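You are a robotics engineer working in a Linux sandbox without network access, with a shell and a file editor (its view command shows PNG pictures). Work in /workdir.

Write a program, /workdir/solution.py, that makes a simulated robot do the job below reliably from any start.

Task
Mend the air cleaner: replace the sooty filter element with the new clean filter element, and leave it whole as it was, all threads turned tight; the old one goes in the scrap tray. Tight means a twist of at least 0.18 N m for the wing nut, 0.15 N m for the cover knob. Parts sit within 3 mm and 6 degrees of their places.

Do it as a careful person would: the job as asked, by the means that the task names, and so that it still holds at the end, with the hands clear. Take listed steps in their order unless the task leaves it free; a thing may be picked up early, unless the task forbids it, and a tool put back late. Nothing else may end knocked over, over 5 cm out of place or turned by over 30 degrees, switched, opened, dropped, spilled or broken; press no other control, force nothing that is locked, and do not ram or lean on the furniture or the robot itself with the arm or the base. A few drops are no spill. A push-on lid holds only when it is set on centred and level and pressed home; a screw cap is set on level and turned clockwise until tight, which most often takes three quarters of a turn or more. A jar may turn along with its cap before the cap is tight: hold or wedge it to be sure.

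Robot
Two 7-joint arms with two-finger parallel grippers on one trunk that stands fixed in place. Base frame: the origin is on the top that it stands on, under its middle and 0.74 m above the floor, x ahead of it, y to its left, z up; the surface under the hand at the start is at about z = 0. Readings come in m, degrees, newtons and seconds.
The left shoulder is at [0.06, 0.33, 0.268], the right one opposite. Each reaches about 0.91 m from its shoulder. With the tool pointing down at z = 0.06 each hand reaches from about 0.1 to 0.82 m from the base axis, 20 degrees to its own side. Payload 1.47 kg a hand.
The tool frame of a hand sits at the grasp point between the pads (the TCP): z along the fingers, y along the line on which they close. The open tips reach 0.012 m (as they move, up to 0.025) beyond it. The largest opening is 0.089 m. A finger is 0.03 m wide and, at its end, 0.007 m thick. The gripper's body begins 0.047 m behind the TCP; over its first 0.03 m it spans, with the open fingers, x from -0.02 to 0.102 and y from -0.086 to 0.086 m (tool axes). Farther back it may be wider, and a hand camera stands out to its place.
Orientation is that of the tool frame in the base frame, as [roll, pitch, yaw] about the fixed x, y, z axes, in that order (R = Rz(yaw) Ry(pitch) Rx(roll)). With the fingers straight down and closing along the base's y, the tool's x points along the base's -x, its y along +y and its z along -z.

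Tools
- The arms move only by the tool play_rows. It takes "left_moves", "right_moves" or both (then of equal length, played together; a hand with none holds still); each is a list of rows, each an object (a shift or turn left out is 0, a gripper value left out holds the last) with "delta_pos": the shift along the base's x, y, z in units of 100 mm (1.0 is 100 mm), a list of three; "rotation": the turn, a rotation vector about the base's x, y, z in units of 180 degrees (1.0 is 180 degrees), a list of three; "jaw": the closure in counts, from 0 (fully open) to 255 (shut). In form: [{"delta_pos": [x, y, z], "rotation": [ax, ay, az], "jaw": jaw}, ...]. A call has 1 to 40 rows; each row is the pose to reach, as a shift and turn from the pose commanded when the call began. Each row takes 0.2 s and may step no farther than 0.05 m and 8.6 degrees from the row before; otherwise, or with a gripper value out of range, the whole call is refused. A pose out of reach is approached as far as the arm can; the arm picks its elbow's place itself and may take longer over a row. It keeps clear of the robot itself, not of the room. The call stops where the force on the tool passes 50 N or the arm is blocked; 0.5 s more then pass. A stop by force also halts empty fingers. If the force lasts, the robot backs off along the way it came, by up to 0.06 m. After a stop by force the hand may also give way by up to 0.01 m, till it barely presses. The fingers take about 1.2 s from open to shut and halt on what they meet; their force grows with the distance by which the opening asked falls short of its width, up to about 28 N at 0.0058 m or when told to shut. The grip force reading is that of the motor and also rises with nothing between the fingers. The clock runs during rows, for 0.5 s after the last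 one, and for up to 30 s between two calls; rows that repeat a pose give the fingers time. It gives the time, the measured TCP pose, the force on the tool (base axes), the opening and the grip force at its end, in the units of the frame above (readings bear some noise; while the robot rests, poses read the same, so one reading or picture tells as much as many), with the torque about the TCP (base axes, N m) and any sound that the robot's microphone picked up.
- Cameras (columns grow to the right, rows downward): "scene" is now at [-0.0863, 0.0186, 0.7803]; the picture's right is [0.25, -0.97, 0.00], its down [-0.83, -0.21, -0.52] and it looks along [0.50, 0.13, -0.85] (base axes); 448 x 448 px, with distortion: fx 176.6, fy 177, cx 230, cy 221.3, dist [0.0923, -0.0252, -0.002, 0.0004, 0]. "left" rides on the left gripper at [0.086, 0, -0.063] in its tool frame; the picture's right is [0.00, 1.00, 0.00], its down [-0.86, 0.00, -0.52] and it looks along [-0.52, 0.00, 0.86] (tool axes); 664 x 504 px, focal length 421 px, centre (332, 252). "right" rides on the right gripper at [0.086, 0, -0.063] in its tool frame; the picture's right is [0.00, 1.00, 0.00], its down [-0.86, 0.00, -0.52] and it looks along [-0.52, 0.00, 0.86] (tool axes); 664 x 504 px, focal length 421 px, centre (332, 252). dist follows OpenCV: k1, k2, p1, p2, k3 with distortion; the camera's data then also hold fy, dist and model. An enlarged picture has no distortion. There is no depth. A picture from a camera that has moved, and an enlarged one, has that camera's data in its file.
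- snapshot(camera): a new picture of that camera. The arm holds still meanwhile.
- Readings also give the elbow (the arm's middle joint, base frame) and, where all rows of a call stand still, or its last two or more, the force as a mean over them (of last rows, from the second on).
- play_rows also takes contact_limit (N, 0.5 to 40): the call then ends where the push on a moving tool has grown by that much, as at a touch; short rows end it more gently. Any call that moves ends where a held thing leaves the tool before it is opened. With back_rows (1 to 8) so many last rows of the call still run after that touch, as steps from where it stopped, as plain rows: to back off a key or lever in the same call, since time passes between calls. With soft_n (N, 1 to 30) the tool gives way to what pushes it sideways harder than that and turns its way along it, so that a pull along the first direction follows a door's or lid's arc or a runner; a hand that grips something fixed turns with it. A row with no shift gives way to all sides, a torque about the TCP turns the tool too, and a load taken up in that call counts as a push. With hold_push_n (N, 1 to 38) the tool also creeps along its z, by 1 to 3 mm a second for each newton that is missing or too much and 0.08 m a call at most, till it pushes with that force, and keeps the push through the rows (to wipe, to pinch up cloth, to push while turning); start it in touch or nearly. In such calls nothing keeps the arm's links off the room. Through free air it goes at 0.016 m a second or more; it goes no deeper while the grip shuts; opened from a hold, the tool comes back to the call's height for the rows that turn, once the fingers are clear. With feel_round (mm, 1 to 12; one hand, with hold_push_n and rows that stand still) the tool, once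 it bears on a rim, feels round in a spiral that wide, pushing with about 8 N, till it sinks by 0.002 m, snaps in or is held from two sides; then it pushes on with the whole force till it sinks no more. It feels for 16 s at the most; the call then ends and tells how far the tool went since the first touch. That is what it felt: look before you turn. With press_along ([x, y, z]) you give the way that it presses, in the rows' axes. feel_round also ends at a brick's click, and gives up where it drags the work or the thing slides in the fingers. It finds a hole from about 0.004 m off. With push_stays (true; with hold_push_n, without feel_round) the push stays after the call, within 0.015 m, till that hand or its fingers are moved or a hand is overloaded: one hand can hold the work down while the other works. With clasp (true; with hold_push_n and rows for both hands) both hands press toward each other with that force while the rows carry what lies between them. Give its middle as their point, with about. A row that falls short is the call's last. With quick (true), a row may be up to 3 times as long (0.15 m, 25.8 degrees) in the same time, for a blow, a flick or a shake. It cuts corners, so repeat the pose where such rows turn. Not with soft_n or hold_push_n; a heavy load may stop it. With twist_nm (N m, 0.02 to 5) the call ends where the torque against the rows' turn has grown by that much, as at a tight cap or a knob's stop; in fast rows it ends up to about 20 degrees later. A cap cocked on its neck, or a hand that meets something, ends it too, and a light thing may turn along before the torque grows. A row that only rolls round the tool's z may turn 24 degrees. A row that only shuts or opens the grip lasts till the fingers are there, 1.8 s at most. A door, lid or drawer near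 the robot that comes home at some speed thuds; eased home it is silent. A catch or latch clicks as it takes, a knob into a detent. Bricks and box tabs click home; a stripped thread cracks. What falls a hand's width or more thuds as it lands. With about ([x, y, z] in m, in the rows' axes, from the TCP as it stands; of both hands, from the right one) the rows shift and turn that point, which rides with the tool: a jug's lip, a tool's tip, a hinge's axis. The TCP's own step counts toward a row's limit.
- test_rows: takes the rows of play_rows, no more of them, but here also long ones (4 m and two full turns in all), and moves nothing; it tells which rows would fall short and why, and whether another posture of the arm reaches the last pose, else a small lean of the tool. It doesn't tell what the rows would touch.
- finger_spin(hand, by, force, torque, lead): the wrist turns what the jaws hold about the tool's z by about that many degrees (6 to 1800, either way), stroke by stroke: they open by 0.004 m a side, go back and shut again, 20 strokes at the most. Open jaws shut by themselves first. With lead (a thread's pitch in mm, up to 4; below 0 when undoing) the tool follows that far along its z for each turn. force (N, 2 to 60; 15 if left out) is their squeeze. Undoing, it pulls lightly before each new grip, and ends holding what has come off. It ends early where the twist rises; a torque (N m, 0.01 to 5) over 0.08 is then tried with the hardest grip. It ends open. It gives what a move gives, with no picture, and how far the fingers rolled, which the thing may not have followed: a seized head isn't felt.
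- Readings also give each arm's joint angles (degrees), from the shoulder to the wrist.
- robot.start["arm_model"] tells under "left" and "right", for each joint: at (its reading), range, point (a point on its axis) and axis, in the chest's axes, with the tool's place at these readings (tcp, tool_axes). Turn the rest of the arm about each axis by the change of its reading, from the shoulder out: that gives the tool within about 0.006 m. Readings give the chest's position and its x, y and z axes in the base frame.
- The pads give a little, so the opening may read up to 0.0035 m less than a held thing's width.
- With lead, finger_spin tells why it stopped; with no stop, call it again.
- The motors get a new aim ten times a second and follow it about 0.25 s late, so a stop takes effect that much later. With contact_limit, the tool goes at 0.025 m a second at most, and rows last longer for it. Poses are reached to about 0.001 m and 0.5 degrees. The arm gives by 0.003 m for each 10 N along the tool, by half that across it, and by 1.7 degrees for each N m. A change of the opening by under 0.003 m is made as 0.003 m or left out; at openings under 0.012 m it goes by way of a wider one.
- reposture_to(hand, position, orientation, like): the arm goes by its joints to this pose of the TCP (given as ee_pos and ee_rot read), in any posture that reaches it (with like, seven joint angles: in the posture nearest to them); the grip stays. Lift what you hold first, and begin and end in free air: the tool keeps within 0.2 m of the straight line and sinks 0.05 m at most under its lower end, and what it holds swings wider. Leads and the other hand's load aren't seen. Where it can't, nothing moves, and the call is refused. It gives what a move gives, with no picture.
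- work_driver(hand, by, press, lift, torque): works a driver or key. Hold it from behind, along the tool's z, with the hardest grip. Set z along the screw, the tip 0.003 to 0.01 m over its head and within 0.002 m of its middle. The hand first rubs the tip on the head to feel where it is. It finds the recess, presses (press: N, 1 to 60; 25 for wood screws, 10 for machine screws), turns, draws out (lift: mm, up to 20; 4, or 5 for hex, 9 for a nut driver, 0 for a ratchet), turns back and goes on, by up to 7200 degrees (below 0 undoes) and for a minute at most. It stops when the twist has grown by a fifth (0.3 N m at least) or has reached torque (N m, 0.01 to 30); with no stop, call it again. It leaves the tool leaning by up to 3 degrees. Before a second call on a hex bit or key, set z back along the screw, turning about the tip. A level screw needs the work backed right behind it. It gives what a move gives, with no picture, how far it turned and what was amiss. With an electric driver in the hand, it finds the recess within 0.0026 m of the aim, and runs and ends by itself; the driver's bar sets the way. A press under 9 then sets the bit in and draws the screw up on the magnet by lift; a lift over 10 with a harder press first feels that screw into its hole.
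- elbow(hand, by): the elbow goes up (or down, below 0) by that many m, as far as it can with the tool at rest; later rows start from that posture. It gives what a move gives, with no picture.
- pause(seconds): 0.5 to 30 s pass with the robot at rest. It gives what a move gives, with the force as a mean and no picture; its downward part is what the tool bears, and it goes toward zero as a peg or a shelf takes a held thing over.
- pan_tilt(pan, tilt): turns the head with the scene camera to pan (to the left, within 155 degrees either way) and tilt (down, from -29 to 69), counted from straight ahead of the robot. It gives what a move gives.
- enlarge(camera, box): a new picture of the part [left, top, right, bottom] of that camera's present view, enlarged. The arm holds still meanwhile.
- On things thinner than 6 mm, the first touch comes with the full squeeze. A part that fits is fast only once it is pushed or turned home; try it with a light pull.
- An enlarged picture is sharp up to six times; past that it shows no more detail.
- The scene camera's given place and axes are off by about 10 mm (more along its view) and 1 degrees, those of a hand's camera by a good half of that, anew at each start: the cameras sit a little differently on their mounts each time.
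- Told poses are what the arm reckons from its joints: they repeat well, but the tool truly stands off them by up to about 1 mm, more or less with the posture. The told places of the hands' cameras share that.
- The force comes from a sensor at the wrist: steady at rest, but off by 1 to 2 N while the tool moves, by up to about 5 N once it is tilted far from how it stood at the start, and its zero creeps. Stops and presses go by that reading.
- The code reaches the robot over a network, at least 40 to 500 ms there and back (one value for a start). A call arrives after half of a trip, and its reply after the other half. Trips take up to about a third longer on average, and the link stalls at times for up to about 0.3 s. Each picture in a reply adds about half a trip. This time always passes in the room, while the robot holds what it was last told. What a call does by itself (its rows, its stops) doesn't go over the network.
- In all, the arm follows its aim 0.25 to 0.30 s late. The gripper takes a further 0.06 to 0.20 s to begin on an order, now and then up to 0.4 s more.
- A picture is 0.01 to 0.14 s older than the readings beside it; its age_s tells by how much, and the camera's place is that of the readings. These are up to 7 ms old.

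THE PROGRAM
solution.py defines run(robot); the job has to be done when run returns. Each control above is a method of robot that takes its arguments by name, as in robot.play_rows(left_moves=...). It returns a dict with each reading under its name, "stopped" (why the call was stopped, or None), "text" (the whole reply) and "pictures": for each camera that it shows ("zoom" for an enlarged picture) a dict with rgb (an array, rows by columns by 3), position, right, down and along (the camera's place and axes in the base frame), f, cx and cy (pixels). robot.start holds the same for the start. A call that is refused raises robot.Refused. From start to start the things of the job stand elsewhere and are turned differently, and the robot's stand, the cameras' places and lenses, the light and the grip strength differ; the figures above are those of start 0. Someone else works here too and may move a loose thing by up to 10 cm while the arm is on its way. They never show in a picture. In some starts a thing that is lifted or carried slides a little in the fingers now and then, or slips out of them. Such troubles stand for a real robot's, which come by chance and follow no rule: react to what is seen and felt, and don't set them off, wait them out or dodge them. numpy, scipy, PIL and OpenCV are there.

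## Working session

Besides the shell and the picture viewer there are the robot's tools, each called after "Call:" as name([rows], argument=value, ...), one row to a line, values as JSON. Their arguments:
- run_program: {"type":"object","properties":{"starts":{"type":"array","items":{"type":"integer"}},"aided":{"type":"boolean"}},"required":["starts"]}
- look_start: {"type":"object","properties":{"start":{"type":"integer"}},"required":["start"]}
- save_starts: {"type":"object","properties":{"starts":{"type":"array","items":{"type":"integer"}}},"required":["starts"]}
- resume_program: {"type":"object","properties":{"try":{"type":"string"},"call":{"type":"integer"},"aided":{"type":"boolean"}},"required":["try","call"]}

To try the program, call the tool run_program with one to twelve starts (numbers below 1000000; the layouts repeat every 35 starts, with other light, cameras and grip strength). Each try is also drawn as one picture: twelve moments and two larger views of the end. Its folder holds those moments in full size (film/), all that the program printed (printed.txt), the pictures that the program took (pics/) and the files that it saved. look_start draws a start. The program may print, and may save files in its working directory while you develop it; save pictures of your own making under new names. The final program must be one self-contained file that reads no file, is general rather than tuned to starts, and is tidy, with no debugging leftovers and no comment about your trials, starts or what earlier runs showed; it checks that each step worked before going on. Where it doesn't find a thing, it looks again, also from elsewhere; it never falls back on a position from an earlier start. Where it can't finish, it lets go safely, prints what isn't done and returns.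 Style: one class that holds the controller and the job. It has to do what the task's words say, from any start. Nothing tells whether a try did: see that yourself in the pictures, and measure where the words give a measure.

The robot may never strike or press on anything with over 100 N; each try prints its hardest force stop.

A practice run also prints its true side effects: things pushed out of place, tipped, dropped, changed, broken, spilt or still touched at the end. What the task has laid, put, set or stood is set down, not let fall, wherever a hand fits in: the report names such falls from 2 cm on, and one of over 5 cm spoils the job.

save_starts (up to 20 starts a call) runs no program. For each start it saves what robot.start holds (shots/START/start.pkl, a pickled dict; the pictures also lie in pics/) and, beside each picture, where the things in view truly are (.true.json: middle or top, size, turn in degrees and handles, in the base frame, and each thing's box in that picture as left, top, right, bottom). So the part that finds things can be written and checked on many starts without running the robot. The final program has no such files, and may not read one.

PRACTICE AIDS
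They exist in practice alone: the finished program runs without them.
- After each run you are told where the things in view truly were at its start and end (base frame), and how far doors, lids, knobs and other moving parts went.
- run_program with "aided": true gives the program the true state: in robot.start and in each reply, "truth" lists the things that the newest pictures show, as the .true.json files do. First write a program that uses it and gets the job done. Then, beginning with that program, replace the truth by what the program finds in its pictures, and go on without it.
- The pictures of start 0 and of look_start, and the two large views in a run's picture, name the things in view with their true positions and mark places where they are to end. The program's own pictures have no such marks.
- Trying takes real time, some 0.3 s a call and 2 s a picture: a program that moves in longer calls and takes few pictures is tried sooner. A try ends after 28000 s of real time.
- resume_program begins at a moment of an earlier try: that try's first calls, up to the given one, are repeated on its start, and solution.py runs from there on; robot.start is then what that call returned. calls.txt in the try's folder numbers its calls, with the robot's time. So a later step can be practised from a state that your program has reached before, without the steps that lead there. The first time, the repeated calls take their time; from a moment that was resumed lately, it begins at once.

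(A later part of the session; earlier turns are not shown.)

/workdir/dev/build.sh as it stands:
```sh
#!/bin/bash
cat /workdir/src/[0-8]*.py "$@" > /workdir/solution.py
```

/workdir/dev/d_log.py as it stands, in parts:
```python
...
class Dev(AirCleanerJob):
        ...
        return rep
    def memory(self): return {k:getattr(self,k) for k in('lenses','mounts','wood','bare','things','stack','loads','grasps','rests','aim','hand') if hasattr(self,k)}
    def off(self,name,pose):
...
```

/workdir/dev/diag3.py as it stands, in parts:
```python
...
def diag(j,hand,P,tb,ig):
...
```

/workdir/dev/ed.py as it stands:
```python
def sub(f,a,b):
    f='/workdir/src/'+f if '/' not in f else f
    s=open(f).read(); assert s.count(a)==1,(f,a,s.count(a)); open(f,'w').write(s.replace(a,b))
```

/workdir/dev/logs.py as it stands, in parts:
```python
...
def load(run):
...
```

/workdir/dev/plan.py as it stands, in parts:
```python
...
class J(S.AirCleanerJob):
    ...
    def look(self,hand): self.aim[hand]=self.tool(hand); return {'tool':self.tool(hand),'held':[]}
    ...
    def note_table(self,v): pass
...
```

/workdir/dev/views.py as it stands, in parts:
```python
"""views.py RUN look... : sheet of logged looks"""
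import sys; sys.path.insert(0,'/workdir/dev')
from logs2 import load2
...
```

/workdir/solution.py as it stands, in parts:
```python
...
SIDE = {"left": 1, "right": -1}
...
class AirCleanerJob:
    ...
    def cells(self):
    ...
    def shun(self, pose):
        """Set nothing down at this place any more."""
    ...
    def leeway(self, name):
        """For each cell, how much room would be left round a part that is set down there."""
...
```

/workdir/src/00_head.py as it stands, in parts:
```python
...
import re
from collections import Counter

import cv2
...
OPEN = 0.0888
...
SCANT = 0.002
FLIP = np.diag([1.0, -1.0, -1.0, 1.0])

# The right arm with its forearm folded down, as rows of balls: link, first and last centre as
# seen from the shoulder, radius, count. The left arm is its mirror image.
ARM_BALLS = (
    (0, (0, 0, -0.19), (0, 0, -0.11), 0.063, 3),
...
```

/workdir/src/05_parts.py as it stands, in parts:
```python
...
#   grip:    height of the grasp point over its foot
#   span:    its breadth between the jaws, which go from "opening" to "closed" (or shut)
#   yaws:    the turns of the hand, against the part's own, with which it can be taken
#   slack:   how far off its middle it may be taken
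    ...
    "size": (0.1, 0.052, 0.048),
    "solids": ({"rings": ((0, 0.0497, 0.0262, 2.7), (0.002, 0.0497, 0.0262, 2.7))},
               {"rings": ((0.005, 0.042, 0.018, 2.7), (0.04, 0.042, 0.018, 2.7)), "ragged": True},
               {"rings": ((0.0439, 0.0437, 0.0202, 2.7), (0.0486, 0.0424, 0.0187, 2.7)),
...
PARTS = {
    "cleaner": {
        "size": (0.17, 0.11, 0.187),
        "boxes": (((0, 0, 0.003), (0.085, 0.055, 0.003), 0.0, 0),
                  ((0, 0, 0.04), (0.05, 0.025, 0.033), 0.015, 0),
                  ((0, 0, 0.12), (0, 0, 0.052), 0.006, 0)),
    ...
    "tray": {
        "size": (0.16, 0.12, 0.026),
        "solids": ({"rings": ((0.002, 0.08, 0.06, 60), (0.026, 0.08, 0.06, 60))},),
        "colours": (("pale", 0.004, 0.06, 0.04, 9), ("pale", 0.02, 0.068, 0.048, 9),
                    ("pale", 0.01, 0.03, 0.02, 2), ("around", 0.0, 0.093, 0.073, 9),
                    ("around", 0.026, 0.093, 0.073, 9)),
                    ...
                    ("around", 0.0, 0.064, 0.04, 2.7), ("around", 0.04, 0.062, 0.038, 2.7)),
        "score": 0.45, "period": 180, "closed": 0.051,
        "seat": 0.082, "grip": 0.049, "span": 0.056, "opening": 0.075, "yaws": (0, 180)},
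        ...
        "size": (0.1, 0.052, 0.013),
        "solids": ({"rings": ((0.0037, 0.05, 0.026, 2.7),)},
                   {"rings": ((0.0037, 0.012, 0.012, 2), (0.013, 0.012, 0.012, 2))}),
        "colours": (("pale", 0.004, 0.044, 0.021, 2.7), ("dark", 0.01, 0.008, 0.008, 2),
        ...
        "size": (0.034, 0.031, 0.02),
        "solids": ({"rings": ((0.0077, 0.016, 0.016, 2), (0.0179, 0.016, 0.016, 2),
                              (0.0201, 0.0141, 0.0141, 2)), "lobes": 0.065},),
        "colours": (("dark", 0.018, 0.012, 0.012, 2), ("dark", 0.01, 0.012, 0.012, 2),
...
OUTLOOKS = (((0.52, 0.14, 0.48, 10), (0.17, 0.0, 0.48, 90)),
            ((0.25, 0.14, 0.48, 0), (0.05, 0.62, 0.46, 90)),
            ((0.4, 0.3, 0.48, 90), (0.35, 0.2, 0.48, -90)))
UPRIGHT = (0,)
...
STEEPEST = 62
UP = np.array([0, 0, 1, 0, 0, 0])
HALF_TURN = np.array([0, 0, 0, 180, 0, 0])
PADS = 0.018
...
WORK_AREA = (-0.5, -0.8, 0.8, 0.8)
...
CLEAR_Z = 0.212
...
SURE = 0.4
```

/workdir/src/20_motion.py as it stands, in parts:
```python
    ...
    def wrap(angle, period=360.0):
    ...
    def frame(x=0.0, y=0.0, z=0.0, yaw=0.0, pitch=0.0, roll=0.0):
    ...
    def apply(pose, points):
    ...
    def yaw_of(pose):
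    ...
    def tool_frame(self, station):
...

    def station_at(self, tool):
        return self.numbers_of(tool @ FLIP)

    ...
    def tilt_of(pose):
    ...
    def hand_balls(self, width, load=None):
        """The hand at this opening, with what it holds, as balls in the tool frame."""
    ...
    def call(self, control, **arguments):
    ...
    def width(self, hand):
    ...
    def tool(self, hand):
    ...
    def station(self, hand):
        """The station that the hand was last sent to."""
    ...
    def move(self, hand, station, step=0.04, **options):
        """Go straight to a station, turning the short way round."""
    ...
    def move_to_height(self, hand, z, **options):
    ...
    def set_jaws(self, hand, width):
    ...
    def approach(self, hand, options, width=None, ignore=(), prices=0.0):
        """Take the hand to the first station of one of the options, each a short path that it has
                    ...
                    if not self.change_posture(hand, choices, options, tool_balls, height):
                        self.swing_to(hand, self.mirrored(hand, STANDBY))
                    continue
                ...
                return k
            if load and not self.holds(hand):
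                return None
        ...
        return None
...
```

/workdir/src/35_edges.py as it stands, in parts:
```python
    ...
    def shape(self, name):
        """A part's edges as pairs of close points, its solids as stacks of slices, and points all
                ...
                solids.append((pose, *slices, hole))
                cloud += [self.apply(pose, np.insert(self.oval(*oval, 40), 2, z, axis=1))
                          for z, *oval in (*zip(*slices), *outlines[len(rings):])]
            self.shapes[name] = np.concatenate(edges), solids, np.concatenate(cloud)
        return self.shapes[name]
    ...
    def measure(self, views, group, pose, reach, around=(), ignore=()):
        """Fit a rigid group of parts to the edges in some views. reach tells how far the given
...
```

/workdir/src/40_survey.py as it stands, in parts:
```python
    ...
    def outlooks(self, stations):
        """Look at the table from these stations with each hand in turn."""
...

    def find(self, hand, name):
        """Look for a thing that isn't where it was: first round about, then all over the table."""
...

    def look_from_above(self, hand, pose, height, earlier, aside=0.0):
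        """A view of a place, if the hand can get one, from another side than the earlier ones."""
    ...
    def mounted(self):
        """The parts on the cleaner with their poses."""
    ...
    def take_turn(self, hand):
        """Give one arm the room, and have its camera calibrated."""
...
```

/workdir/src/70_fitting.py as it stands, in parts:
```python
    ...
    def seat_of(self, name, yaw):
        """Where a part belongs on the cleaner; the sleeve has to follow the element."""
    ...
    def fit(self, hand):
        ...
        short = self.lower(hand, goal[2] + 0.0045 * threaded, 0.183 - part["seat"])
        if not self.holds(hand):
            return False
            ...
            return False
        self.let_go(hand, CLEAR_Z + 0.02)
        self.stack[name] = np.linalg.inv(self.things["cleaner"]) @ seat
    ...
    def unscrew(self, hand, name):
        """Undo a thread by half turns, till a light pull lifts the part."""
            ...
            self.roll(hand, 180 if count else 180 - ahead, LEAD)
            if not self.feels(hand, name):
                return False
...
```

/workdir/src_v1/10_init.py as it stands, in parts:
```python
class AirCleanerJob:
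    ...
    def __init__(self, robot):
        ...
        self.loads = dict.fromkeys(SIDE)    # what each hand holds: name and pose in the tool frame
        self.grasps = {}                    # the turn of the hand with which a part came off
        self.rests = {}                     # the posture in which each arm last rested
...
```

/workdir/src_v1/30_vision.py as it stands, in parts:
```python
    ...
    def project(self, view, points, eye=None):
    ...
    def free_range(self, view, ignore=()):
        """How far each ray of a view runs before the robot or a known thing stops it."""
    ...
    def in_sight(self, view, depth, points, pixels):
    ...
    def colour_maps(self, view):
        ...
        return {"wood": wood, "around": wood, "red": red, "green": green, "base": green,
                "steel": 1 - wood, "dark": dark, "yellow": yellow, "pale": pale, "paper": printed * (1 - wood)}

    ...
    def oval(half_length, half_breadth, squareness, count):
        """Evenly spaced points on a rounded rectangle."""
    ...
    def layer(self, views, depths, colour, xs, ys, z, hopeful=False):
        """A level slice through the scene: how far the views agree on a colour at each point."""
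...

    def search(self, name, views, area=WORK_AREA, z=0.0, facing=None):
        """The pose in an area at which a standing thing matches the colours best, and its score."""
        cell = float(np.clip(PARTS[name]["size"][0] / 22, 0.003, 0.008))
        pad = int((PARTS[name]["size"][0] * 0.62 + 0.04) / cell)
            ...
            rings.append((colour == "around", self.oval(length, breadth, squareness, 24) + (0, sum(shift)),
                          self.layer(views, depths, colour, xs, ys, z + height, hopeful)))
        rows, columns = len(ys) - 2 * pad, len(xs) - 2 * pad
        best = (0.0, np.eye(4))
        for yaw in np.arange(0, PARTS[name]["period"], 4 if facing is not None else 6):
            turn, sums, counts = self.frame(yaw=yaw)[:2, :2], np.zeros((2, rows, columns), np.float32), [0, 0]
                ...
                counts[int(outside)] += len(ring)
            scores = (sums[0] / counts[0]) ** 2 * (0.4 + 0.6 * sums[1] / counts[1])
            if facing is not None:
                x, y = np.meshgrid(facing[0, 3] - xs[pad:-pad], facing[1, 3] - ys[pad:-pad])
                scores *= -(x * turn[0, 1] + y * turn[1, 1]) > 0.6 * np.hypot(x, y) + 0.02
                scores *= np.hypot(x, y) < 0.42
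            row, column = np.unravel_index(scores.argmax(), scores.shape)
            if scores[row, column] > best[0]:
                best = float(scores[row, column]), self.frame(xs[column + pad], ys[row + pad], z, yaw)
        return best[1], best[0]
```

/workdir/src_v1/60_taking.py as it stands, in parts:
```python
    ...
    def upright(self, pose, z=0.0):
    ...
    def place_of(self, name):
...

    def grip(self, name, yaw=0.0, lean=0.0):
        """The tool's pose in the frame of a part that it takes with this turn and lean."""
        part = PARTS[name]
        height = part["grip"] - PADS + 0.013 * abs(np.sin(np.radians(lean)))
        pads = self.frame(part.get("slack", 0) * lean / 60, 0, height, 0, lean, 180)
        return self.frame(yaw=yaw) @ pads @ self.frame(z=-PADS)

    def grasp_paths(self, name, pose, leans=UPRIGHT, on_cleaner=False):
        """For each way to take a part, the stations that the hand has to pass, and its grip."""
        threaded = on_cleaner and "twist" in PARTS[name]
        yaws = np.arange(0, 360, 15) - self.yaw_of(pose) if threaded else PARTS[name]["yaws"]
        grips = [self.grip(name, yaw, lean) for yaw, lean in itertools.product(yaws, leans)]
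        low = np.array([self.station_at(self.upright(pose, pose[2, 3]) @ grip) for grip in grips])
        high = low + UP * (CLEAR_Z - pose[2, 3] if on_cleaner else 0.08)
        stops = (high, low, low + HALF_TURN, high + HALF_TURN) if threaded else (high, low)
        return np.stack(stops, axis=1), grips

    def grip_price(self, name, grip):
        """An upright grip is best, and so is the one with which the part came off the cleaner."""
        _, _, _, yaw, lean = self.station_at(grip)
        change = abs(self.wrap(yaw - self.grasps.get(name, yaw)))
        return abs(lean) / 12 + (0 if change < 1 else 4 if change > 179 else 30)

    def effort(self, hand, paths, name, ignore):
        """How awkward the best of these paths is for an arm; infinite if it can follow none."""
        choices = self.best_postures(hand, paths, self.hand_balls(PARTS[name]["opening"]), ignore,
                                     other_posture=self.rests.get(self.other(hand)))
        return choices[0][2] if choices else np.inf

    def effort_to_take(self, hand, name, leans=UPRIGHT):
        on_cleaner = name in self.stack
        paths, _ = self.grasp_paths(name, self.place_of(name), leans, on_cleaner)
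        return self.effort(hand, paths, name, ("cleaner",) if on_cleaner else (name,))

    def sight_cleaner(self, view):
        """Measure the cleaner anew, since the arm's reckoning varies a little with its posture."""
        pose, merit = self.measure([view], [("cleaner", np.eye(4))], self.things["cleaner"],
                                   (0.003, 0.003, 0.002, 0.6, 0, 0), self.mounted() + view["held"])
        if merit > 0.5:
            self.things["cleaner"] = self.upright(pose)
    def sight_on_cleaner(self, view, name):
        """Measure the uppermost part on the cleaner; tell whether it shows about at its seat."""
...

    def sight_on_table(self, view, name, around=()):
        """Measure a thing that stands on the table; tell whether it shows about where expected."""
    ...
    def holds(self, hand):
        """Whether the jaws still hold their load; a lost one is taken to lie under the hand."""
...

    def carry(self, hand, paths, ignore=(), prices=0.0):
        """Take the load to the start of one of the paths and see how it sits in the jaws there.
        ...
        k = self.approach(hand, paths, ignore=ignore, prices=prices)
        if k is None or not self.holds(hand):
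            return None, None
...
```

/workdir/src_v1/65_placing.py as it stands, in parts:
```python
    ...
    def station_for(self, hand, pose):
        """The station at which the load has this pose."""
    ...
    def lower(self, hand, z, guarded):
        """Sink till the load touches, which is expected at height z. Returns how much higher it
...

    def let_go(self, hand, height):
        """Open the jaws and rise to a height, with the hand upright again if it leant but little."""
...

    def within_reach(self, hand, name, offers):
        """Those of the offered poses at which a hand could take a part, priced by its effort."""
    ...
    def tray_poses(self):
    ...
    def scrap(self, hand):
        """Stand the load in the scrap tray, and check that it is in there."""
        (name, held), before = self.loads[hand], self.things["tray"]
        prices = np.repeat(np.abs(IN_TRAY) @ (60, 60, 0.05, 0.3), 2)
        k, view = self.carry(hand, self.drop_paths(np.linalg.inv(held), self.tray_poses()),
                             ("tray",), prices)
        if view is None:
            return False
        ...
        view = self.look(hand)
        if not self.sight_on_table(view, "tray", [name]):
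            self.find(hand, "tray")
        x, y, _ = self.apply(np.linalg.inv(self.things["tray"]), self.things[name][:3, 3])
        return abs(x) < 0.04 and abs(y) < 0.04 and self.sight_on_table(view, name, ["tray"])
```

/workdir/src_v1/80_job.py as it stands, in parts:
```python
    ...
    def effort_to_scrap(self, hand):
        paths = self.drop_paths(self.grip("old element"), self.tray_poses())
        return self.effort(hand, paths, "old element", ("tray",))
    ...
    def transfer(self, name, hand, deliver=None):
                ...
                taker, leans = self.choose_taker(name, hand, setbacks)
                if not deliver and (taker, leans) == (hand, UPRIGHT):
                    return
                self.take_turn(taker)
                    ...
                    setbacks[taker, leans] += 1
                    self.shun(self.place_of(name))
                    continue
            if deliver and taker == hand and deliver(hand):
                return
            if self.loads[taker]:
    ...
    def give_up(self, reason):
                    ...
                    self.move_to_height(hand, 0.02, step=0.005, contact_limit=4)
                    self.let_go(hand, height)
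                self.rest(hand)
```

View /workdir/pics/s.png

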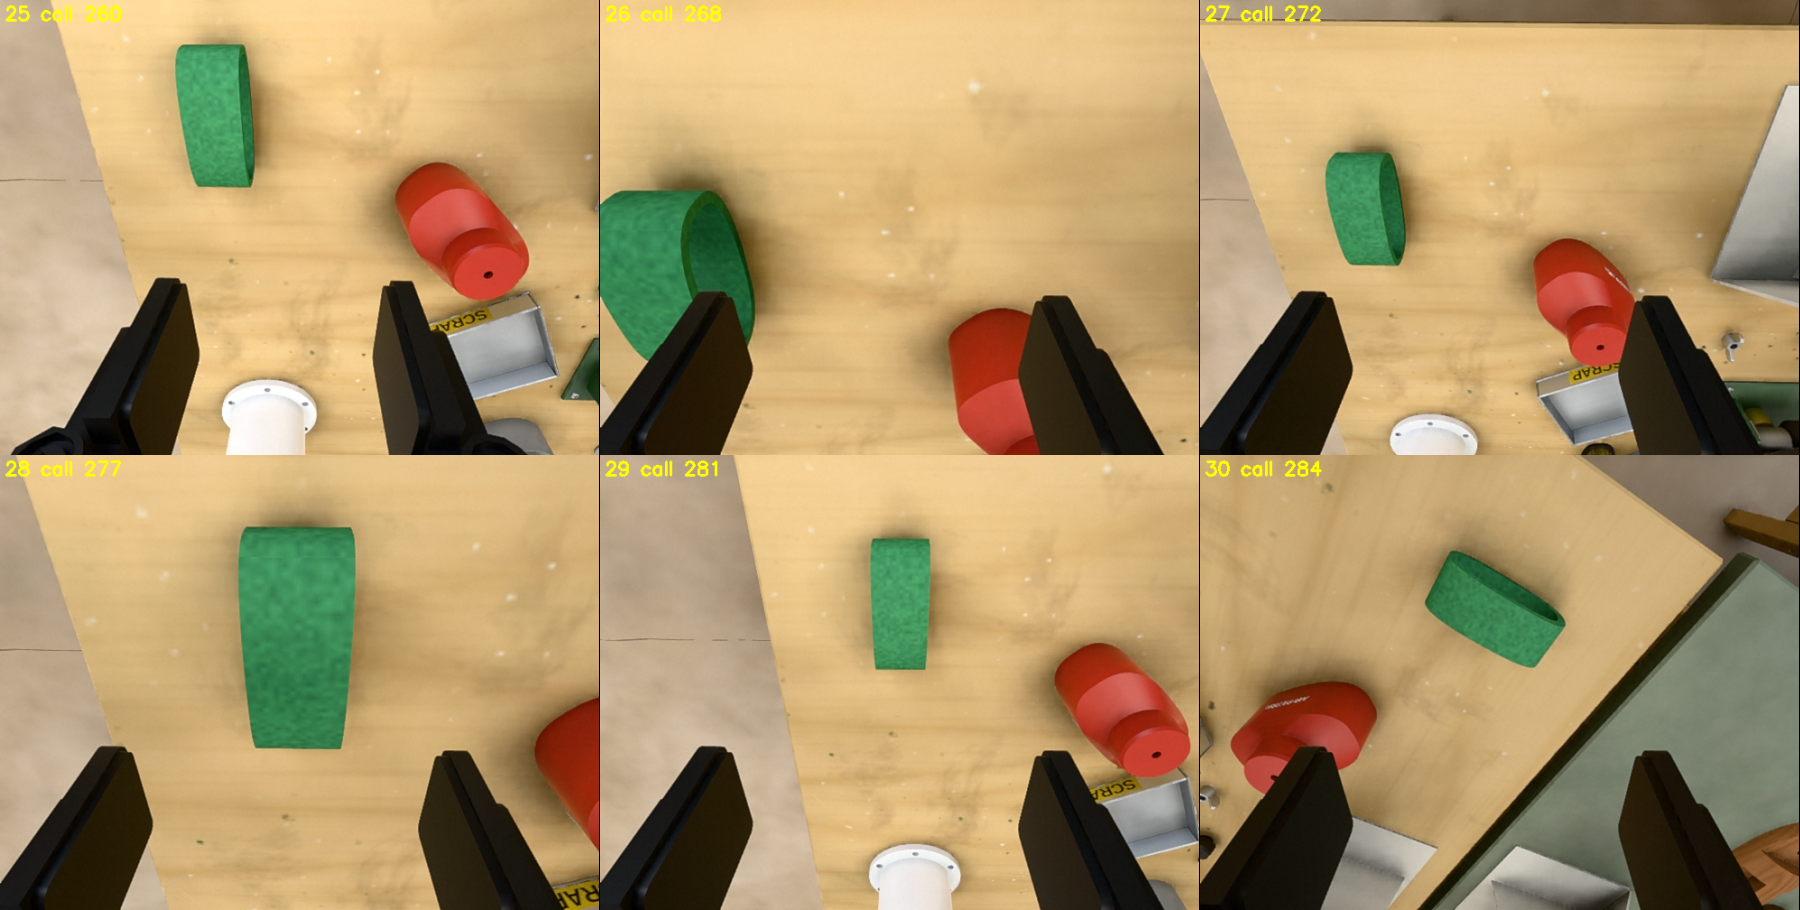

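```bash
cd /workdir; cat > /tmp/e1.py <<'EOF'
import sys; sys.path.insert(0,'/workdir/dev')
from ed import sub
P='05_parts.py'
sub(P,'''#   span:    its breadth between the jaws, which go from "opening" to "closed" (or shut)
''','''#   span:    its breadth between the jaws, which open to "opening" for it
#   soft:    whether the jaws have to stop short so as not to crush it
''')
sub(P,'''    "solids": ({"rings": ((0, 0.0497, 0.0262, 2.7), (0.002, 0.0497, 0.0262, 2.7))},
''','''    "solids": ({"rings": ((0, 0.0497, 0.0262, 2.7), (0.002, 0.0497, 0.0262, 2.7)),
                "hole": (0.0299, 0.0109, 2.7)},
''')
sub(P,'''        "size": (0.16, 0.12, 0.026),
''','''        "size": (0.16, 0.12, 0.026),
        "boxes": (*(((x, 0, 0.013), (0.001, 0.06, 0.013), 0.0, 0) for x in (0.079, -0.079)),
                  *(((0, y, 0.013), (0.08, 0.001, 0.013), 0.0, 0) for y in (0.059, -0.059))),
''')
sub(P,'''"period": 180, "closed": 0.051,''','''"period": 180, "soft": True,''')
sub(P,'''UP = np.array([0, 0, 1, 0, 0, 0])''','''TOPPLED = 12
ALOFT = 0.05
# The lines along which the jaws may close on a fallen part: yaw and roll in the part's frame.
JAW_LINES = (*((yaw, 0) for yaw in range(0, 180, 30)), (0, 90))
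UP = np.array([0, 0, 1, 0, 0, 0])''')
sub('10_init.py','''        self.grasps = {} ''','''        self.spans = {}                     # how broad that is between the jaws
        self.grasps = {} ''')
sub('00_head.py','from collections import Counter\n','from collections import Counter, namedtuple\n')
sub('00_head.py','''FLIP = np.diag([1.0, -1.0, -1.0, 1.0])
''','''FLIP = np.diag([1.0, -1.0, -1.0, 1.0])
# A way to take a part: the tool's pose in the part's frame, the part's breadth there, the opening
# of the jaws, and how much it is disliked.
Grip = namedtuple("Grip", "pose span opening price")
''')
sub('35_edges.py','''                cloud += [self.apply(pose, np.insert(self.oval(*oval, 40), 2, z, axis=1))
                          for z, *oval in (*zip(*slices), *outlines[len(rings):])]
''','''                ends = [np.linspace(ring, (ring[0], *(hole or (0.002, 0.002, 2))), 4)[1:]
                        for ring in rings[[0, -1]]]
                cloud += [self.apply(pose, np.insert(self.oval(*oval, 40), 2, z, axis=1))
                          for z, *oval in (*zip(*slices), *np.concatenate(ends))]
''')
sub('30_vision.py','''    def search(self, name, views, area=WORK_AREA, z=0.0, facing=None):
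        """The pose in an area at which a standing thing matches the colours best, and its score."""
''','''    def search(self, name, views, area=WORK_AREA, facing=None, tried=()):
        """The pose in an area at which a standing thing matches the colours best, and its score.
        It may have to face a place, and to keep away from those that were tried."""
''')
sub('30_vision.py','self.layer(views, depths, colour, xs, ys, z + height, hopeful)))','self.layer(views, depths, colour, xs, ys, height, hopeful)))')
sub('30_vision.py','''        best = (0.0, np.eye(4))
''','''        places = np.stack(np.meshgrid(xs[pad:-pad], ys[pad:-pad]), axis=-1)
        untried = np.all([np.linalg.norm(places - pose[:2, 3], axis=-1) > 0.05 for pose in tried], axis=0)
        best = (0.0, np.eye(4))
''')
sub('30_vision.py','''            scores = (sums[0] / counts[0]) ** 2 * (0.4 + 0.6 * sums[1] / counts[1])
            if facing is not None:
                x, y = np.meshgrid(facing[0, 3] - xs[pad:-pad], facing[1, 3] - ys[pad:-pad])
                scores *= -(x * turn[0, 1] + y * turn[1, 1]) > 0.6 * np.hypot(x, y) + 0.02
                scores *= np.hypot(x, y) < 0.42
''','''            scores = untried * (sums[0] / counts[0]) ** 2 * (0.4 + 0.6 * sums[1] / counts[1])
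            if facing is not None:
                away = places - facing[:2, 3]
                distance = np.linalg.norm(away, axis=-1)
                scores *= (away @ turn[:, 1] > 0.6 * distance + 0.02) & (distance < 0.42)
''')
sub('30_vision.py','self.frame(xs[column + pad], ys[row + pad], z, yaw)','self.frame(*places[row, column], 0, yaw)')
sub('30_vision.py','''"steel": 1 - wood, "dark"''','''"steel": (1 - wood) * (1 - red) * (1 - green), "dark"''')

# survey: move find away
s=open('/workdir/src/40_survey.py').read()
a=s.index('    def find(self'); b=s.index('    def look_from_above')
open('/workdir/src/40_survey.py','w').write(s[:a]+s[b:])
EOF
python3 /tmp/e1.py
cat > src/50_fallen.py <<'EOF'

    # ------------------------------------------------------------------ lost and fallen parts

    def fallen(self, pose):
        return self.tilt_of(pose) > TOPPLED

    def lowest(self, name, pose):
        return self.apply(pose, self.shape(name)[2])[:, 2].min()

    def find(self, hand, name):
        """Look for a thing that isn't where it was: first round about, then all over the table."""
        last = self.things.pop(name)
        x, y = last[:2, 3]
        views, tried, area = [], [], (x - 0.2, y - 0.2, x + 0.2, y + 0.2)
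        over_cleaner = np.linalg.norm(self.things["cleaner"][:2, 3] - (x, y)) < 0.12
        for stage in range(2 + len(OUTLOOKS) * (not self.loads[hand])):
            if stage < 2:
                views += self.look_from_above(hand, last, 0.26, views)
            else:
                views += self.outlooks(OUTLOOKS[stage - 2])
                area = WORK_AREA
            for enough in (1, 0.5) if stage else (1,):
                pose, score = self.search(name, views, area, tried=tried)
                if score > enough * PARTS[name]["score"]:
                    if name == "tray" or self.inspect(hand, name, pose, enough == 1):
                        self.things.setdefault(name, pose)
                        return
                    tried.append(pose)
            if stage == 1 and over_cleaner and name != "tray":
                if self.inspect(hand, name, self.seat_of(name, 0), False):
                    return
        raise RuntimeError(f"the {name} is not to be found")

    def inspect(self, hand, name, place, likely):
        """Look closely at a place from two sides and note how a part lies there; tell whether it
        is there at all. Without such views, it is taken to stand there if that is likely."""
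        self.take_turn(hand)
        views = []
        for _ in range(2):
            height = max(0.09 + 0.7 * PARTS[name]["size"][0], 0.25 * (place[2, 3] > ALOFT))
            views += self.look_from_above(hand, place, height, views)
        if not views:
            return likely
        pose, merit = self.make_out(name, views, place)
        if merit < SURE:
            return False
        seated = np.linalg.inv(self.things["cleaner"]) @ pose
        if not self.fallen(pose) and np.linalg.norm(seated[:2, 3]) < 0.006:
            self.stack[name] = seated
        else:
            self.things[name] = pose if self.fallen(pose) else self.upright(pose, max(pose[2, 3], 0))
        return True

    def make_out(self, name, views, place):
        """The pose of a part that may lie anyhow near a place, and its merit."""
        turn = min(PARTS[name]["period"] / 2, 90 if "twist" in PARTS[name] else 12)
        guesses = [(place, (0.01, 0.01, 0.005, turn, 0, 0), 1.1)]
        guesses += [(pose, (0.003, 0.003, 0.003, min(turn, 30), 8, 8), 1)
                    for pose in self.outline_fits(name, views, place)]
        best, best_merit = place, 0.0
        for guess, reach, bonus in guesses:
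            pose, merit = self.measure_loose(views, name, guess, reach)
            yellow = np.mean([cv2.remap(view["colours"]["yellow"],
                                        self.project(view, self.apply(pose, self.shape(name)[2])[None]),
                                        None, cv2.INTER_LINEAR) for view in views])
            if merit * bonus > best_merit and (yellow > 0.06) == (name == "new element"):
                best, best_merit = pose, merit * bonus
        if name == "sleeve" and best[2, 2] < 0:
            best = best @ self.frame(z=PARTS[name]["size"][2], roll=180)
        return best, best_merit

    def measure_loose(self, views, name, pose, reach, lie=np.eye(4)):
        """Measure a part that may lie on the cleaner or in the tray."""
        aloft = self.lowest(name, pose @ lie) > ALOFT
        return self.measure(views, [(name, lie)], pose, reach,
                            views[0]["held"] + self.mounted() * aloft, ("cleaner",) * aloft)

    def outline_fits(self, name, views, place, count=300):
        """A few unlike poses in which a part fits inside the patches of its colours. Each comes
        of a random pose near the place, pushed into the patches and out of the table."""
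        cloud, size = self.shape(name)[2], PARTS[name]["size"][0]
        middle = cloud.mean(axis=0)
        points = cloud[self.random.choice(len(cloud), 150)] - middle
        turns = Rotation.from_quat(self.random.normal(size=(count, 4)))
        centres = self.apply(place, middle + self.random.normal(size=(count, 3)) * (size / 6 + 0.005))
        fields = []
        for view in views:
            own = sum(view["colours"][colour] for colour in {ring[0] for ring in PARTS[name]["colours"]}
                      if colour != "around") > 0.5
            own = cv2.morphologyEx(own.astype(np.uint8), cv2.MORPH_CLOSE, np.ones((9, 9), np.uint8))
            gaps = cv2.distanceTransform(1 - own, cv2.DIST_L2, 5)
            fields.append((view, self.free_range(view), np.dstack([gaps, *np.gradient(gaps)[::-1]])))
        for _ in range(30):
            arms = points @ turns.as_matrix().transpose(0, 2, 1)
            world = arms + centres[:, None]
            sunk = world[..., 2] < 0
            misses, ways, inside = [-world[..., 2] * sunk], [sunk[..., None] * [0, 0, -1]], 0
            for view, depth, field in fields:
                eye, pixels = self.eye(view), self.project(view, world)
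                seen = self.in_sight(view, depth, world, pixels)
                found = cv2.remap(field, pixels, None, cv2.INTER_LINEAR) * seen[..., None]
                local = (world - eye[:3, 3]) @ eye[:3, :3]
                forward = -np.sum(found[..., 1:] * local[..., :2], axis=-1) / local[..., 2]
                misses.append(found[..., 0] * local[..., 2] / view["focal"][0])
                ways.append(np.dstack([found[..., 1:], forward]) @ eye[:3, :3].T)
                inside += seen.mean(axis=1) / len(views)
            misses = np.hstack(misses)
            rows = np.hstack([np.dstack([way, np.cross(arms, way) * 3 / size]) for way in ways])
            gram = rows.transpose(0, 2, 1) @ rows + 0.7 * np.eye(6)
            steps = -1.3 * np.linalg.solve(gram, rows.transpose(0, 2, 1) @ misses[..., None])[..., 0]
            centres += steps[:, :3]
            turns = Rotation.from_rotvec(steps[:, 3:] * 3 / size) * turns
        scores = 0.2 * inside - np.minimum(misses / (0.03 * size), 1).sum(axis=1) / len(points)
        axes, poses = turns.as_matrix(), []
        while len(poses) < 5 and np.isfinite(scores.max()):
            best = scores.argmax()
            poses.append(self.frame(*centres[best], *turns[best].as_euler("ZYX", degrees=True))
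                         @ self.frame(*-middle))
            scores[axes[:, :, 2] @ axes[best, :, 2] > 0.9] = -np.inf
        return poses

    def headroom(self, name, grip, span, downs, steepest=STEEPEST):
        """For each direction in a part's frame that might point down, how far the hand, shut or
        opened a little, stays over the part's lowest point."""
        balls = np.vstack([self.hand_balls(width) for width in (span, span + 0.016)])
        radii = balls[:, 3] + 0.015 * (balls[:, 2] < -0.05)
        room = ((downs @ self.shape(name)[2].T).max(axis=1)
                - (downs @ self.apply(grip, balls[:, :3]).T + radii).max(axis=1))
        return np.where(downs @ grip[:3, 2] > np.cos(np.radians(steepest)), room, -1)

    def rightest(self, name, grip, span):
        """The most upright pose in which a hand with this grip can rest a part on the table."""
        for step in (90, 6):
            tilts, headings = np.radians(np.mgrid[0:181:step, 0:360:2.5 * step]).reshape(2, -1)
            axes = np.stack([np.cos(headings), np.sin(headings), 0 * headings], axis=1)
            turns = Rotation.from_rotvec(axes * tilts[:, None]).as_matrix()
            room = self.headroom(name, grip, span, -turns[:, 2])
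            best = np.argmin(tilts - room + 1e3 * np.maximum(0, -0.003 - room))
            if not tilts[best]:
                return np.eye(4)
        pose = np.eye(4)
        pose[:3, :3] = turns[best]
        cloud = self.apply(pose, self.shape(name)[2])
        return self.frame(*-cloud[:, :2].mean(axis=0), -cloud[:, 2].min()) @ pose

    def pinches(self, name, pose):
        """The grips with which a fallen part can be taken, priced by how well they right it."""
        cloud, down, grips = self.shape(name)[2], -pose[2, :3], []
        steepest = STEEPEST / 2 if self.lowest(name, pose) > ALOFT else STEEPEST
        for (yaw, roll), lean in itertools.product(JAW_LINES, range(0, 360, 15)):
            facing = self.frame(*cloud.mean(axis=0), yaw, 0, roll) @ self.frame(pitch=lean)
            if facing[:3, 2] @ down < np.cos(np.radians(steepest)):
                continue
            for place, span, price in self.pinch_places(self.apply(np.linalg.inv(facing), cloud)):
                ways = [facing @ self.frame(*place, side) for side in (0, 180)]
                ways = [way for way in ways if self.headroom(name, way, span, down[None])[0] > 0.003]
                grips += [Grip(way, span, span + 0.016,
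                               price + self.tilt_of(self.rightest(name, way, span)) / 5
                               + self.tilt_of(pose @ way @ FLIP) / 30) for way in ways]
                if ways:
                    break
        grips.sort(key=lambda grip: grip.price)
        return grips[:24]

    @staticmethod
    def pinch_places(cloud):
        """Where jaws that close along y and point along z get a firm hold of a cloud of points:
        the grasp point, the span and a price, best first."""
        squares = np.round(cloud[:, ::2] / 0.002).astype(int) + 50
        faces = np.full((2, 100, 100), -1, np.float32)
        for face, side in zip(faces, (1, -1)):
            np.maximum.at(face, tuple(squares.T), side * cloud[:, 1])

        def most(values, across, behind, ahead):
            window = np.ones((2 * across + 1, behind + ahead + 1), np.uint8)
            return cv2.dilate(values, window, anchor=(behind, across))

        high, low = (most(face, 9, 30, 5) for face in faces)
        firm = most(most(faces[0], 1, 1, 1) + most(faces[1], 1, 1, 1), 4, 8, 0)
        x, z = (np.mgrid[0:100, 0:100] - 50) * 0.002
        prices = 1500 * np.maximum(0, high + low - firm - 0.001) + 100 * np.hypot(x, z)
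        fits = (high + low < OPEN - 0.016) & (high + low > 0.002) & (z - PADS - 0.04 < cloud[:, 2].min())
        order = [k for k in np.argsort(prices, axis=None)[:400] if fits.flat[k] and prices.flat[k] < 12]
        return [((x.flat[k], (high - low).flat[k] / 2, z.flat[k] - PADS), float((high + low).flat[k]),
                 prices.flat[k]) for k in order]
EOF
```

```text
(no output)
```

```bash
cd /workdir; cat > /tmp/e2.py <<'EOF'
import sys; sys.path.insert(0,'/workdir/dev')
from ed import sub
F='50_fallen.py'
sub(F,'''        for step in (90, 6):
            tilts, headings = np.radians(np.mgrid[0:181:step, 0:360:2.5 * step]).reshape(2, -1)
            axes = np.stack([np.cos(headings), np.sin(headings), 0 * headings], axis=1)
            turns = Rotation.from_rotvec(axes * tilts[:, None]).as_matrix()
            room = self.headroom(name, grip, span, -turns[:, 2])
            best = np.argmin(tilts - room + 1e3 * np.maximum(0, -0.003 - room))
            if not tilts[best]:
                return np.eye(4)
        pose = np.eye(4)
        pose[:3, :3] = turns[best]
        cloud = self.apply(pose, self.shape(name)[2])
''','''        tilts, headings = np.radians(np.mgrid[0:181:6, 0:360:15]).reshape(2, -1)
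        axes = np.stack([np.cos(headings), np.sin(headings), 0 * headings], axis=1)
        turns = Rotation.from_rotvec(axes * tilts[:, None]).as_matrix()
        room = self.headroom(name, grip, span, -turns[:, 2])
        pose = np.eye(4)
        pose[:3, :3] = turns[np.argmin(tilts - room + 1e3 * np.maximum(0, -0.003 - room))]
        cloud = self.apply(pose, self.shape(name)[2])
''')
P='05_parts.py'
sub(P,'''        "solids": ({"rings": ((0.0037, 0.05, 0.026, 2.7),)},
''','''        "solids": ({"rings": ((0, 0.05, 0.026, 2.7),), "ragged": True},
                   {"rings": ((0.0037, 0.05, 0.026, 2.7),)},
''')
sub(P,'''        "solids": ({"rings": ((0.0077, 0.016, 0.016, 2), (0.0179, 0.016, 0.016, 2),
''','''        "solids": ({"rings": ((0, 0.008, 0.008, 2), (0.0077, 0.008, 0.008, 2)), "ragged": True},
                   {"rings": ((0.0077, 0.016, 0.016, 2), (0.0179, 0.016, 0.016, 2),
''')
T='60_taking.py'
s=open('/workdir/src/'+T).read()
a=s.index('    def station_at(self'); b=s.index('    def effort(self')
s=s[:a]+'''    def grip(self, name, yaw=0.0, lean=0.0):
        """The grip on a standing part with this turn and lean of the hand. An upright one is best,
        and so is the one with which the part came off the cleaner."""
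        part = PARTS[name]
        height = part["grip"] - PADS + 0.013 * abs(np.sin(np.radians(lean)))
        pads = self.frame(part.get("slack", 0) * lean / 60, 0, height, 0, lean, 180)
        change = abs(self.wrap(yaw - self.grasps.get(name, yaw)))
        return Grip(self.frame(yaw=yaw) @ pads @ self.frame(z=-PADS), part["span"], part["opening"],
                    abs(lean) / 12 + (0 if change < 1 else 4 if change > 179 else 30))

    def backed_off(self, station, distance):
        """The station that lies back from this one on the steepest way between the jaws."""
        across = self.tool_frame(station)[:3, 1]
        way = UP[:3] - across * across[2]
        return station + np.append(distance * way / np.linalg.norm(way), np.zeros(3))

    def grasp_paths(self, name, pose, leans=UPRIGHT):
        """For each way to take a part, the stations that the hand has to pass, and its grip."""
        threaded = name in self.stack and "twist" in PARTS[name]
        if name in self.things and self.fallen(pose):
            grips = self.pinches(name, pose)
        else:
            pose = self.upright(pose, pose[2, 3])
            yaws = np.arange(0, 360, 15) - self.yaw_of(pose) if threaded else PARTS[name]["yaws"]
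            grips = [self.grip(name, yaw, lean) for yaw, lean in itertools.product(yaws, leans)]
        if not grips:
            raise RuntimeError(f"the {name} lies so that it can't be gripped")
        foot = self.lowest(name, pose)
        low = np.array([self.station_at(pose @ grip.pose) for grip in grips])
        high = low + UP * (CLEAR_Z - foot if foot > ALOFT else 0.08)
        near = np.array([self.backed_off(station, 0.045) for station in low])
        stops = (high, near, low, low + HALF_TURN, high + HALF_TURN)
        return np.stack(stops[:5 if threaded else 3], axis=1), grips

    def in_the_way(self, name):
        """What the hand can't keep clear of when it takes a part."""
        return (name, "cleaner") if self.lowest(name, self.place_of(name)) > ALOFT else (name,)

'''+s[b:]
open('/workdir/src/'+T,'w').write(s)
sub(T,'''        on_cleaner = name in self.stack
        paths, _ = self.grasp_paths(name, self.place_of(name), leans, on_cleaner)
        return self.effort(hand, paths, name, ("cleaner",) if on_cleaner else (name,))
''','''        paths, _ = self.grasp_paths(name, self.place_of(name), leans)
        return self.effort(hand, paths, name, self.in_the_way(name))
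''')
s=open('/workdir/src/'+T).read()
a=s.index('    def sight_on_table(self'); b=s.index('    def carry(self')
s=s[:a]+'''    def sight_on_table(self, view, name):
        """Measure a loose thing; tell whether it shows about where and as it is expected."""
        last = self.things[name]
        base = self.upright(last, last[2, 3])
        lie = np.linalg.inv(base) @ last
        turn = PARTS[name]["period"] / 2 if "twist" in PARTS[name] and not self.fallen(last) else 20
        pose, merit = self.measure_loose([view], name, base, (0.016, 0.016, 0.0015, turn, 0, 0), lie)
        if merit > SURE:
            self.things[name] = self.upright(pose, last[2, 3]) @ lie
        return merit > SURE

    def line_up(self, hand, name, leans):
        """Bring the open hand over a part and look. Returns the path and the grip, or two None."""
        blind = []
        for _ in range(3):
            paths, grips = self.grasp_paths(name, self.place_of(name), leans)
            prices = np.array([grip.price for grip in grips], float)
            for yaw in blind:
                prices += 10 * (np.abs(self.wrap(paths[:, 0, 3] - yaw)) < 50)
            k = self.approach(hand, paths, max(grip.opening for grip in grips),
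                              self.in_the_way(name), prices)
            if k is None:
                break
            self.set_jaws(hand, grips[k].opening)
            view, here = self.look(hand), self.station(hand)
            if name in self.stack and not self.sight_on_cleaner(view, name):
                blind.append(here[3])
            elif name in self.things and not self.sight_on_table(view, name):
                blind.append(here[3])
                self.find(hand, name)
            else:
                paths, grips = self.grasp_paths(name, self.place_of(name), leans)
                turns = np.abs(self.wrap(paths[:, 0, 3:] - here[3:])).sum(axis=1)
                k = turns.argmin()
                if turns[k] < 10 and np.linalg.norm(paths[k, 0, :2] - here[:2]) < 0.012:
                    return paths[k], grips[k]
        return None, None

    def take(self, hand, name, leans):
        """Grasp a part and lift it, off its thread if it has one; tell whether the hand has it."""
        path, grip = self.line_up(hand, name, leans)
        if path is None:
            return False
        part, on_cleaner = PARTS[name], name in self.stack
        self.spans[hand] = grip.span
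        self.move(hand, path[0])
        self.move(hand, path[1] + UP * on_cleaner * max(0, 0.215 - path[1, 2]))
        taken = self.move(hand, path[2], step=0.005, contact_limit=6)
        if taken and on_cleaner and "twist" in part:
            taken, grip = self.unscrew(hand, name), self.grip(name)
        elif taken:
            self.set_jaws(hand, grip.span - 0.005 if "soft" in part else 0.0)
            taken = self.feels(hand)
        if not taken:
            self.let_go(hand, grip.opening, path[0, 2])
            return False
        if on_cleaner and "twist" not in part:
            self.grasps.setdefault(name, self.yaw_of(grip.pose))
        self.loads[hand] = name, np.linalg.inv(grip.pose)
        (self.stack if on_cleaner else self.things).pop(name)
        self.move_to_height(hand, path[0, 2], step=0.01)
        return self.keeps(hand)

    def feels(self, hand):
        """Whether the jaws press on something of the right breadth; in doubt, they feel twice."""
        for _ in range(2):
            if (-0.008 < self.width(hand) - self.spans[hand] < 0.005
                    and self.state[hand + "_grip_force"] > 0.6):
                return True
            self.call("pause", seconds=0.5)
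        return False

    def keeps(self, hand):
        """Whether the jaws still hold their load. A lost one is looked for at once."""
        if self.feels(hand):
            return True
        name, held = self.loads[hand]
        self.things[name] = self.upright(self.tool(hand) @ held)
        self.let_go(hand, self.spans[hand] + 0.016, self.station(hand)[2] + 0.04)
        self.find(hand, name)
        return False

    def askew(self, hand):
        """Whether the load sits otherwise in the jaws than it does in a plain upright grip."""
        name, held = self.loads[hand]
        grip = np.linalg.inv(held)
        return (np.linalg.norm(grip[:3, 3] - (0, 0, PARTS[name]["grip"])) > 0.006
                or self.tilt_of(grip @ FLIP) > 8)

    def sight_load(self, hand, view):
        """Measure how the load sits in the jaws, which may squeeze it flatter."""
        name, held = self.loads[hand]
        squeeze = np.diag([1, self.width(hand) / self.spans[hand] if "soft" in PARTS[name] else 1, 1, 1])
        pose, merit = self.measure([view], [(name, squeeze @ FLIP @ held)], view["tool"] @ FLIP,
                                   (0.008, 0.0015, 0.012, PARTS[name].get("play", 3), 12, 0))
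        if merit > SURE:
            self.loads[hand] = name, np.linalg.inv(view["tool"]) @ pose @ FLIP @ held
            view["held"] = [(name, pose @ FLIP @ held)]

'''+s[b:]
open('/workdir/src/'+T,'w').write(s)
sub(T,'if k is None or not self.holds(hand):','if k is None or not self.keeps(hand):')
sub('20_motion.py','if load and not self.holds(hand):','if load and not self.keeps(hand):')
s=open('/workdir/src/65_placing.py').read()
a=s.index('    def let_go(self'); b=s.index('    def within_reach(self')
s=s[:a]+'''    def let_go(self, hand, opening, height):
        """Open the jaws and rise to a height, with the hand upright again if it leant but little."""
        self.set_jaws(hand, opening)
        self.loads[hand] = None
        clear = self.backed_off(self.station(hand), 0.035)
        self.move(hand, clear, step=0.012)
        tilted = self.tilt_of(self.frame(*clear)) > 10
        self.move(hand, [*clear[:2], max(height, clear[2]), clear[3], *clear[4:] * tilted])

    def set_down(self, hand, pose):
        """Rest the load on the table or in the tray, at a pose under the hand, and let go of it."""
        name, goal, hover = self.loads[hand][0], self.station_for(hand, pose), self.station(hand)[2]
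        self.move(hand, [*goal[:2], hover, *goal[3:]])
        short = self.lower(hand, goal[2], 0.035)
        if not self.keeps(hand):
            return False
        if short > 0.016:
            self.move_to_height(hand, hover)
            self.shun(pose)
            return False
        opening = self.spans[hand] + 0.016 if self.askew(hand) else PARTS[name]["opening"]
        self.let_go(hand, opening, goal[2] + 0.08)
        self.things[name] = pose
        return True

    def drop_paths(self, grip, poses):
        """The paths on which a hand looks at these places, sets a part down there and leaves."""
        low = np.array([self.station_at(pose @ grip) for pose in poses])
        return np.stack([low + 0.21 * UP, low, [self.backed_off(each, 0.035) for each in low]], axis=1)

    def resting_pose(self, hand):
        name, held = self.loads[hand]
        return self.rightest(name, np.linalg.inv(held), self.spans[hand])

    def set_aside(self, hand, heir=None):
        """Set the load down on bare table, where the heir, if there is one, can take it upright.
        What can't be held upright is left leaning so that it tips onto its foot."""
        name, held = self.loads[hand]
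        spots, lie = self.spots({hand, heir or hand}, name), self.resting_pose(hand)
        for first in range(0, len(spots), 6):
            offers = [(self.frame(*spot, yaw), price)
                      for spot, price in spots[first:first + 6] for yaw in range(0, 360, 45)]
            if heir:
                offers = self.within_reach(heir, name, offers)
            if not offers:
                continue
            poses, prices = zip(*offers)
            k, view = self.carry(hand, self.drop_paths(lie @ np.linalg.inv(held), poses), prices=prices)
            if not self.loads[hand]:
                return False
            if view:
                self.note_table(view)
                nearest = np.linalg.norm(self.cells() - poses[k][:3, 3], axis=-1).argmin()
                if self.leeway(name).flat[nearest] < 0.004:
                    return False
                if not self.set_down(hand, poses[k] @ self.resting_pose(hand)):
                    return False
                if self.fallen(self.things[name]) or not self.sight_on_table(self.look(hand), name):
                    self.find(hand, name)
                return True
        return False

'''+s[b:]
open('/workdir/src/65_placing.py','w').write(s)
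sub('65_placing.py','''        (name, held), before = self.loads[hand], self.things["tray"]
''','''        (name, held), before = self.loads[hand], self.things["tray"]
        if self.askew(hand):
            self.set_aside(hand, hand)
            return False
''')
sub('65_placing.py','''        if not self.sight_on_table(view, "tray", [name]):
            self.find(hand, "tray")
        x, y, _ = self.apply(np.linalg.inv(self.things["tray"]), self.things[name][:3, 3])
        return abs(x) < 0.04 and abs(y) < 0.04 and self.sight_on_table(view, name, ["tray"])
''','''        for each in ("tray", name):
            if not self.sight_on_table(view, each):
                self.find(hand, each)
        cloud = self.apply(np.linalg.inv(self.things["tray"]) @ self.place_of(name), self.shape(name)[2])
        return bool(np.all(np.abs(cloud[:, :2]) < np.array(PARTS["tray"]["size"][:2]) / 2 + 0.004))
''')
sub('70_fitting.py','if not self.holds(hand):','if not self.keeps(hand):')
sub('70_fitting.py','self.let_go(hand, CLEAR_Z + 0.02)','self.let_go(hand, part["opening"], CLEAR_Z + 0.02)')
sub('70_fitting.py','if not self.feels(hand, name):','if not self.feels(hand):')
J='80_job.py'
sub(J,'self.grip("old element"), self.tray_poses()','self.grip("old element").pose, self.tray_poses()')
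sub(J,'''                if not deliver and (taker, leans) == (hand, UPRIGHT):
''','''                if not deliver and (taker, leans) == (hand, UPRIGHT) and not self.fallen(self.things[name]):
''')
sub(J,'self.let_go(hand, height)','self.let_go(hand, self.spans[hand] + 0.016, height)')
sub(J,'''                    self.shun(self.place_of(name))
''','''                    self.shun(self.place_of(name))
                    if setbacks.total() > 6:
                        break
''')
sub('10_init.py','self.spans = {}                     #','self.spans = dict.fromkeys(SIDE)    #')
EOF
python3 /tmp/e2.py; python3 -c "import sys; print(sys.version)"; sed -i "s/'loads','grasps'/'loads','spans','grasps'/" dev/d_log.py
dev/build.sh; python3 -m pyflakes solution.py 2>/dev/null; cd dev; OMP_NUM_THREADS=1 python3 plan.py 11 & cd /workdir/dev; OMP_NUM_THREADS=1 python3 plan.py 34; wait
```

```text
3.13.15 (main, Aug  5 2026, 12:25:43) [GCC 15.3.0]Traceback (most recent call last):
  File "/workdir/dev/plan.py", line 75, in <module>
    try: j.mend()
         ~~~~~~^^
  File "/workdir/solution.py", line 1842, in mend
    self.transfer(name, hand, self.set_aside)
    ~~~~~~~~~~~~~^^^^^^^^^^^^^^^^^^^^^^^^^^^^
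  File "/workdir/solution.py", line 1826, in transfer
    if deliver and taker == hand and deliver(hand):
                                     ~~~~~~~^^^^^^
  File "/workdir/solution.py", line 1615, in set_aside
    if self.fallen(self.things[name]) or not self.sight_on_table(self.look(hand), name):
                                             ~~~~~~~~~~~~~~~~~~~^^^^^^^^^^^^^^^^^^^^^^^
  File "/workdir/solution.py", line 1441, in sight_on_table
    pose, merit = self.measure_loose([view], name, base, (0.016, 0.016, 0.0015, turn, 0, 0), lie)
                  ~~~~~~~~~~~~~~~~~~^^^^^^^^^^^^^^^^^^^^^^^^^^^^^^^^^^^^^^^^^^^^^^^^^^^^^^^^^^^^^
  File "/workdir/solution.py", line 1252, in measure_loose
    views[0]["held"] + self.mounted() * aloft, ("cleaner",) * aloft)
                       ~~~~~~~~~~~~~~~^~~~~~~
TypeError: can't multiply sequence by non-int of type 'numpy.bool'
Traceback (most recent call last):
  File "/workdir/dev/plan.py", line 75, in <module>
    try: j.mend()
         ~~~~~~^^
  File "/workdir/solution.py", line 1842, in mend
    self.transfer(name, hand, self.set_aside)
    ~~~~~~~~~~~~~^^^^^^^^^^^^^^^^^^^^^^^^^^^^
  File "/workdir/solution.py", line 1826, in transfer
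    if deliver and taker == hand and deliver(hand):
                                     ~~~~~~~^^^^^^
  File "/workdir/solution.py", line 1615, in set_aside
    if self.fallen(self.things[name]) or not self.sight_on_table(self.look(hand), name):
                                             ~~~~~~~~~~~~~~~~~~~^^^^^^^^^^^^^^^^^^^^^^^
  File "/workdir/solution.py", line 1441, in sight_on_table
    pose, merit = self.measure_loose([view], name, base, (0.016, 0.016, 0.0015, turn, 0, 0), lie)
                  ~~~~~~~~~~~~~~~~~~^^^^^^^^^^^^^^^^^^^^^^^^^^^^^^^^^^^^^^^^^^^^^^^^^^^^^^^^^^^^^
  File "/workdir/solution.py", line 1252, in measure_loose
    views[0]["held"] + self.mounted() * aloft, ("cleaner",) * aloft)
                       ~~~~~~~~~~~~~~~^~~~~~~
TypeError: can't multiply sequence by non-int of type 'numpy.bool'
```

```bash
cd /workdir; cat > /tmp/e3.py <<'EOF'
import sys; sys.path.insert(0,'/workdir/dev')
from ed import sub
sub('50_fallen.py','''        """Measure a part that may lie on the cleaner or in the tray."""
        aloft = self.lowest(name, pose @ lie) > ALOFT
        return self.measure(views, [(name, lie)], pose, reach,
                            views[0]["held"] + self.mounted() * aloft, ("cleaner",) * aloft)
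''','''        """Measure a thing that lies on the table or on top of the cleaner."""
        if self.lowest(name, pose @ lie) > ALOFT:
            return self.measure(views, [(name, lie)], pose, reach, self.mounted(), ("cleaner",))
        return self.measure(views, [(name, lie)], pose, reach, views[0]["held"])
''')
sub('80_job.py','not self.fallen(self.things[name]):','not self.fallen(self.place_of(name)):')
EOF
python3 /tmp/e3.py; dev/build.sh; cd dev; OMP_NUM_THREADS=1 python3 plan.py 11 & cd /workdir/dev; OMP_NUM_THREADS=1 python3 plan.py 34; wait
```

```text
11 cpu 24 t 423 rep 6 cal l [(0, 0.32), (-120, 0.32), (150, 0.24)] l:kno l:cov l:nut l:pla l:sle l:new/40 l:old l:new l:sle l:pla l:nut l:cov l:kno
34 cpu 29 t 409 rep 5 cal l [(-60, 0.32), (180, 0.32), (60, 0.24)] l:kno l:cov l:nut l:pla l:sle (gap 6) l:new/-60 l:old l:new l:sle l:pla l:nut l:cov l:kno
```

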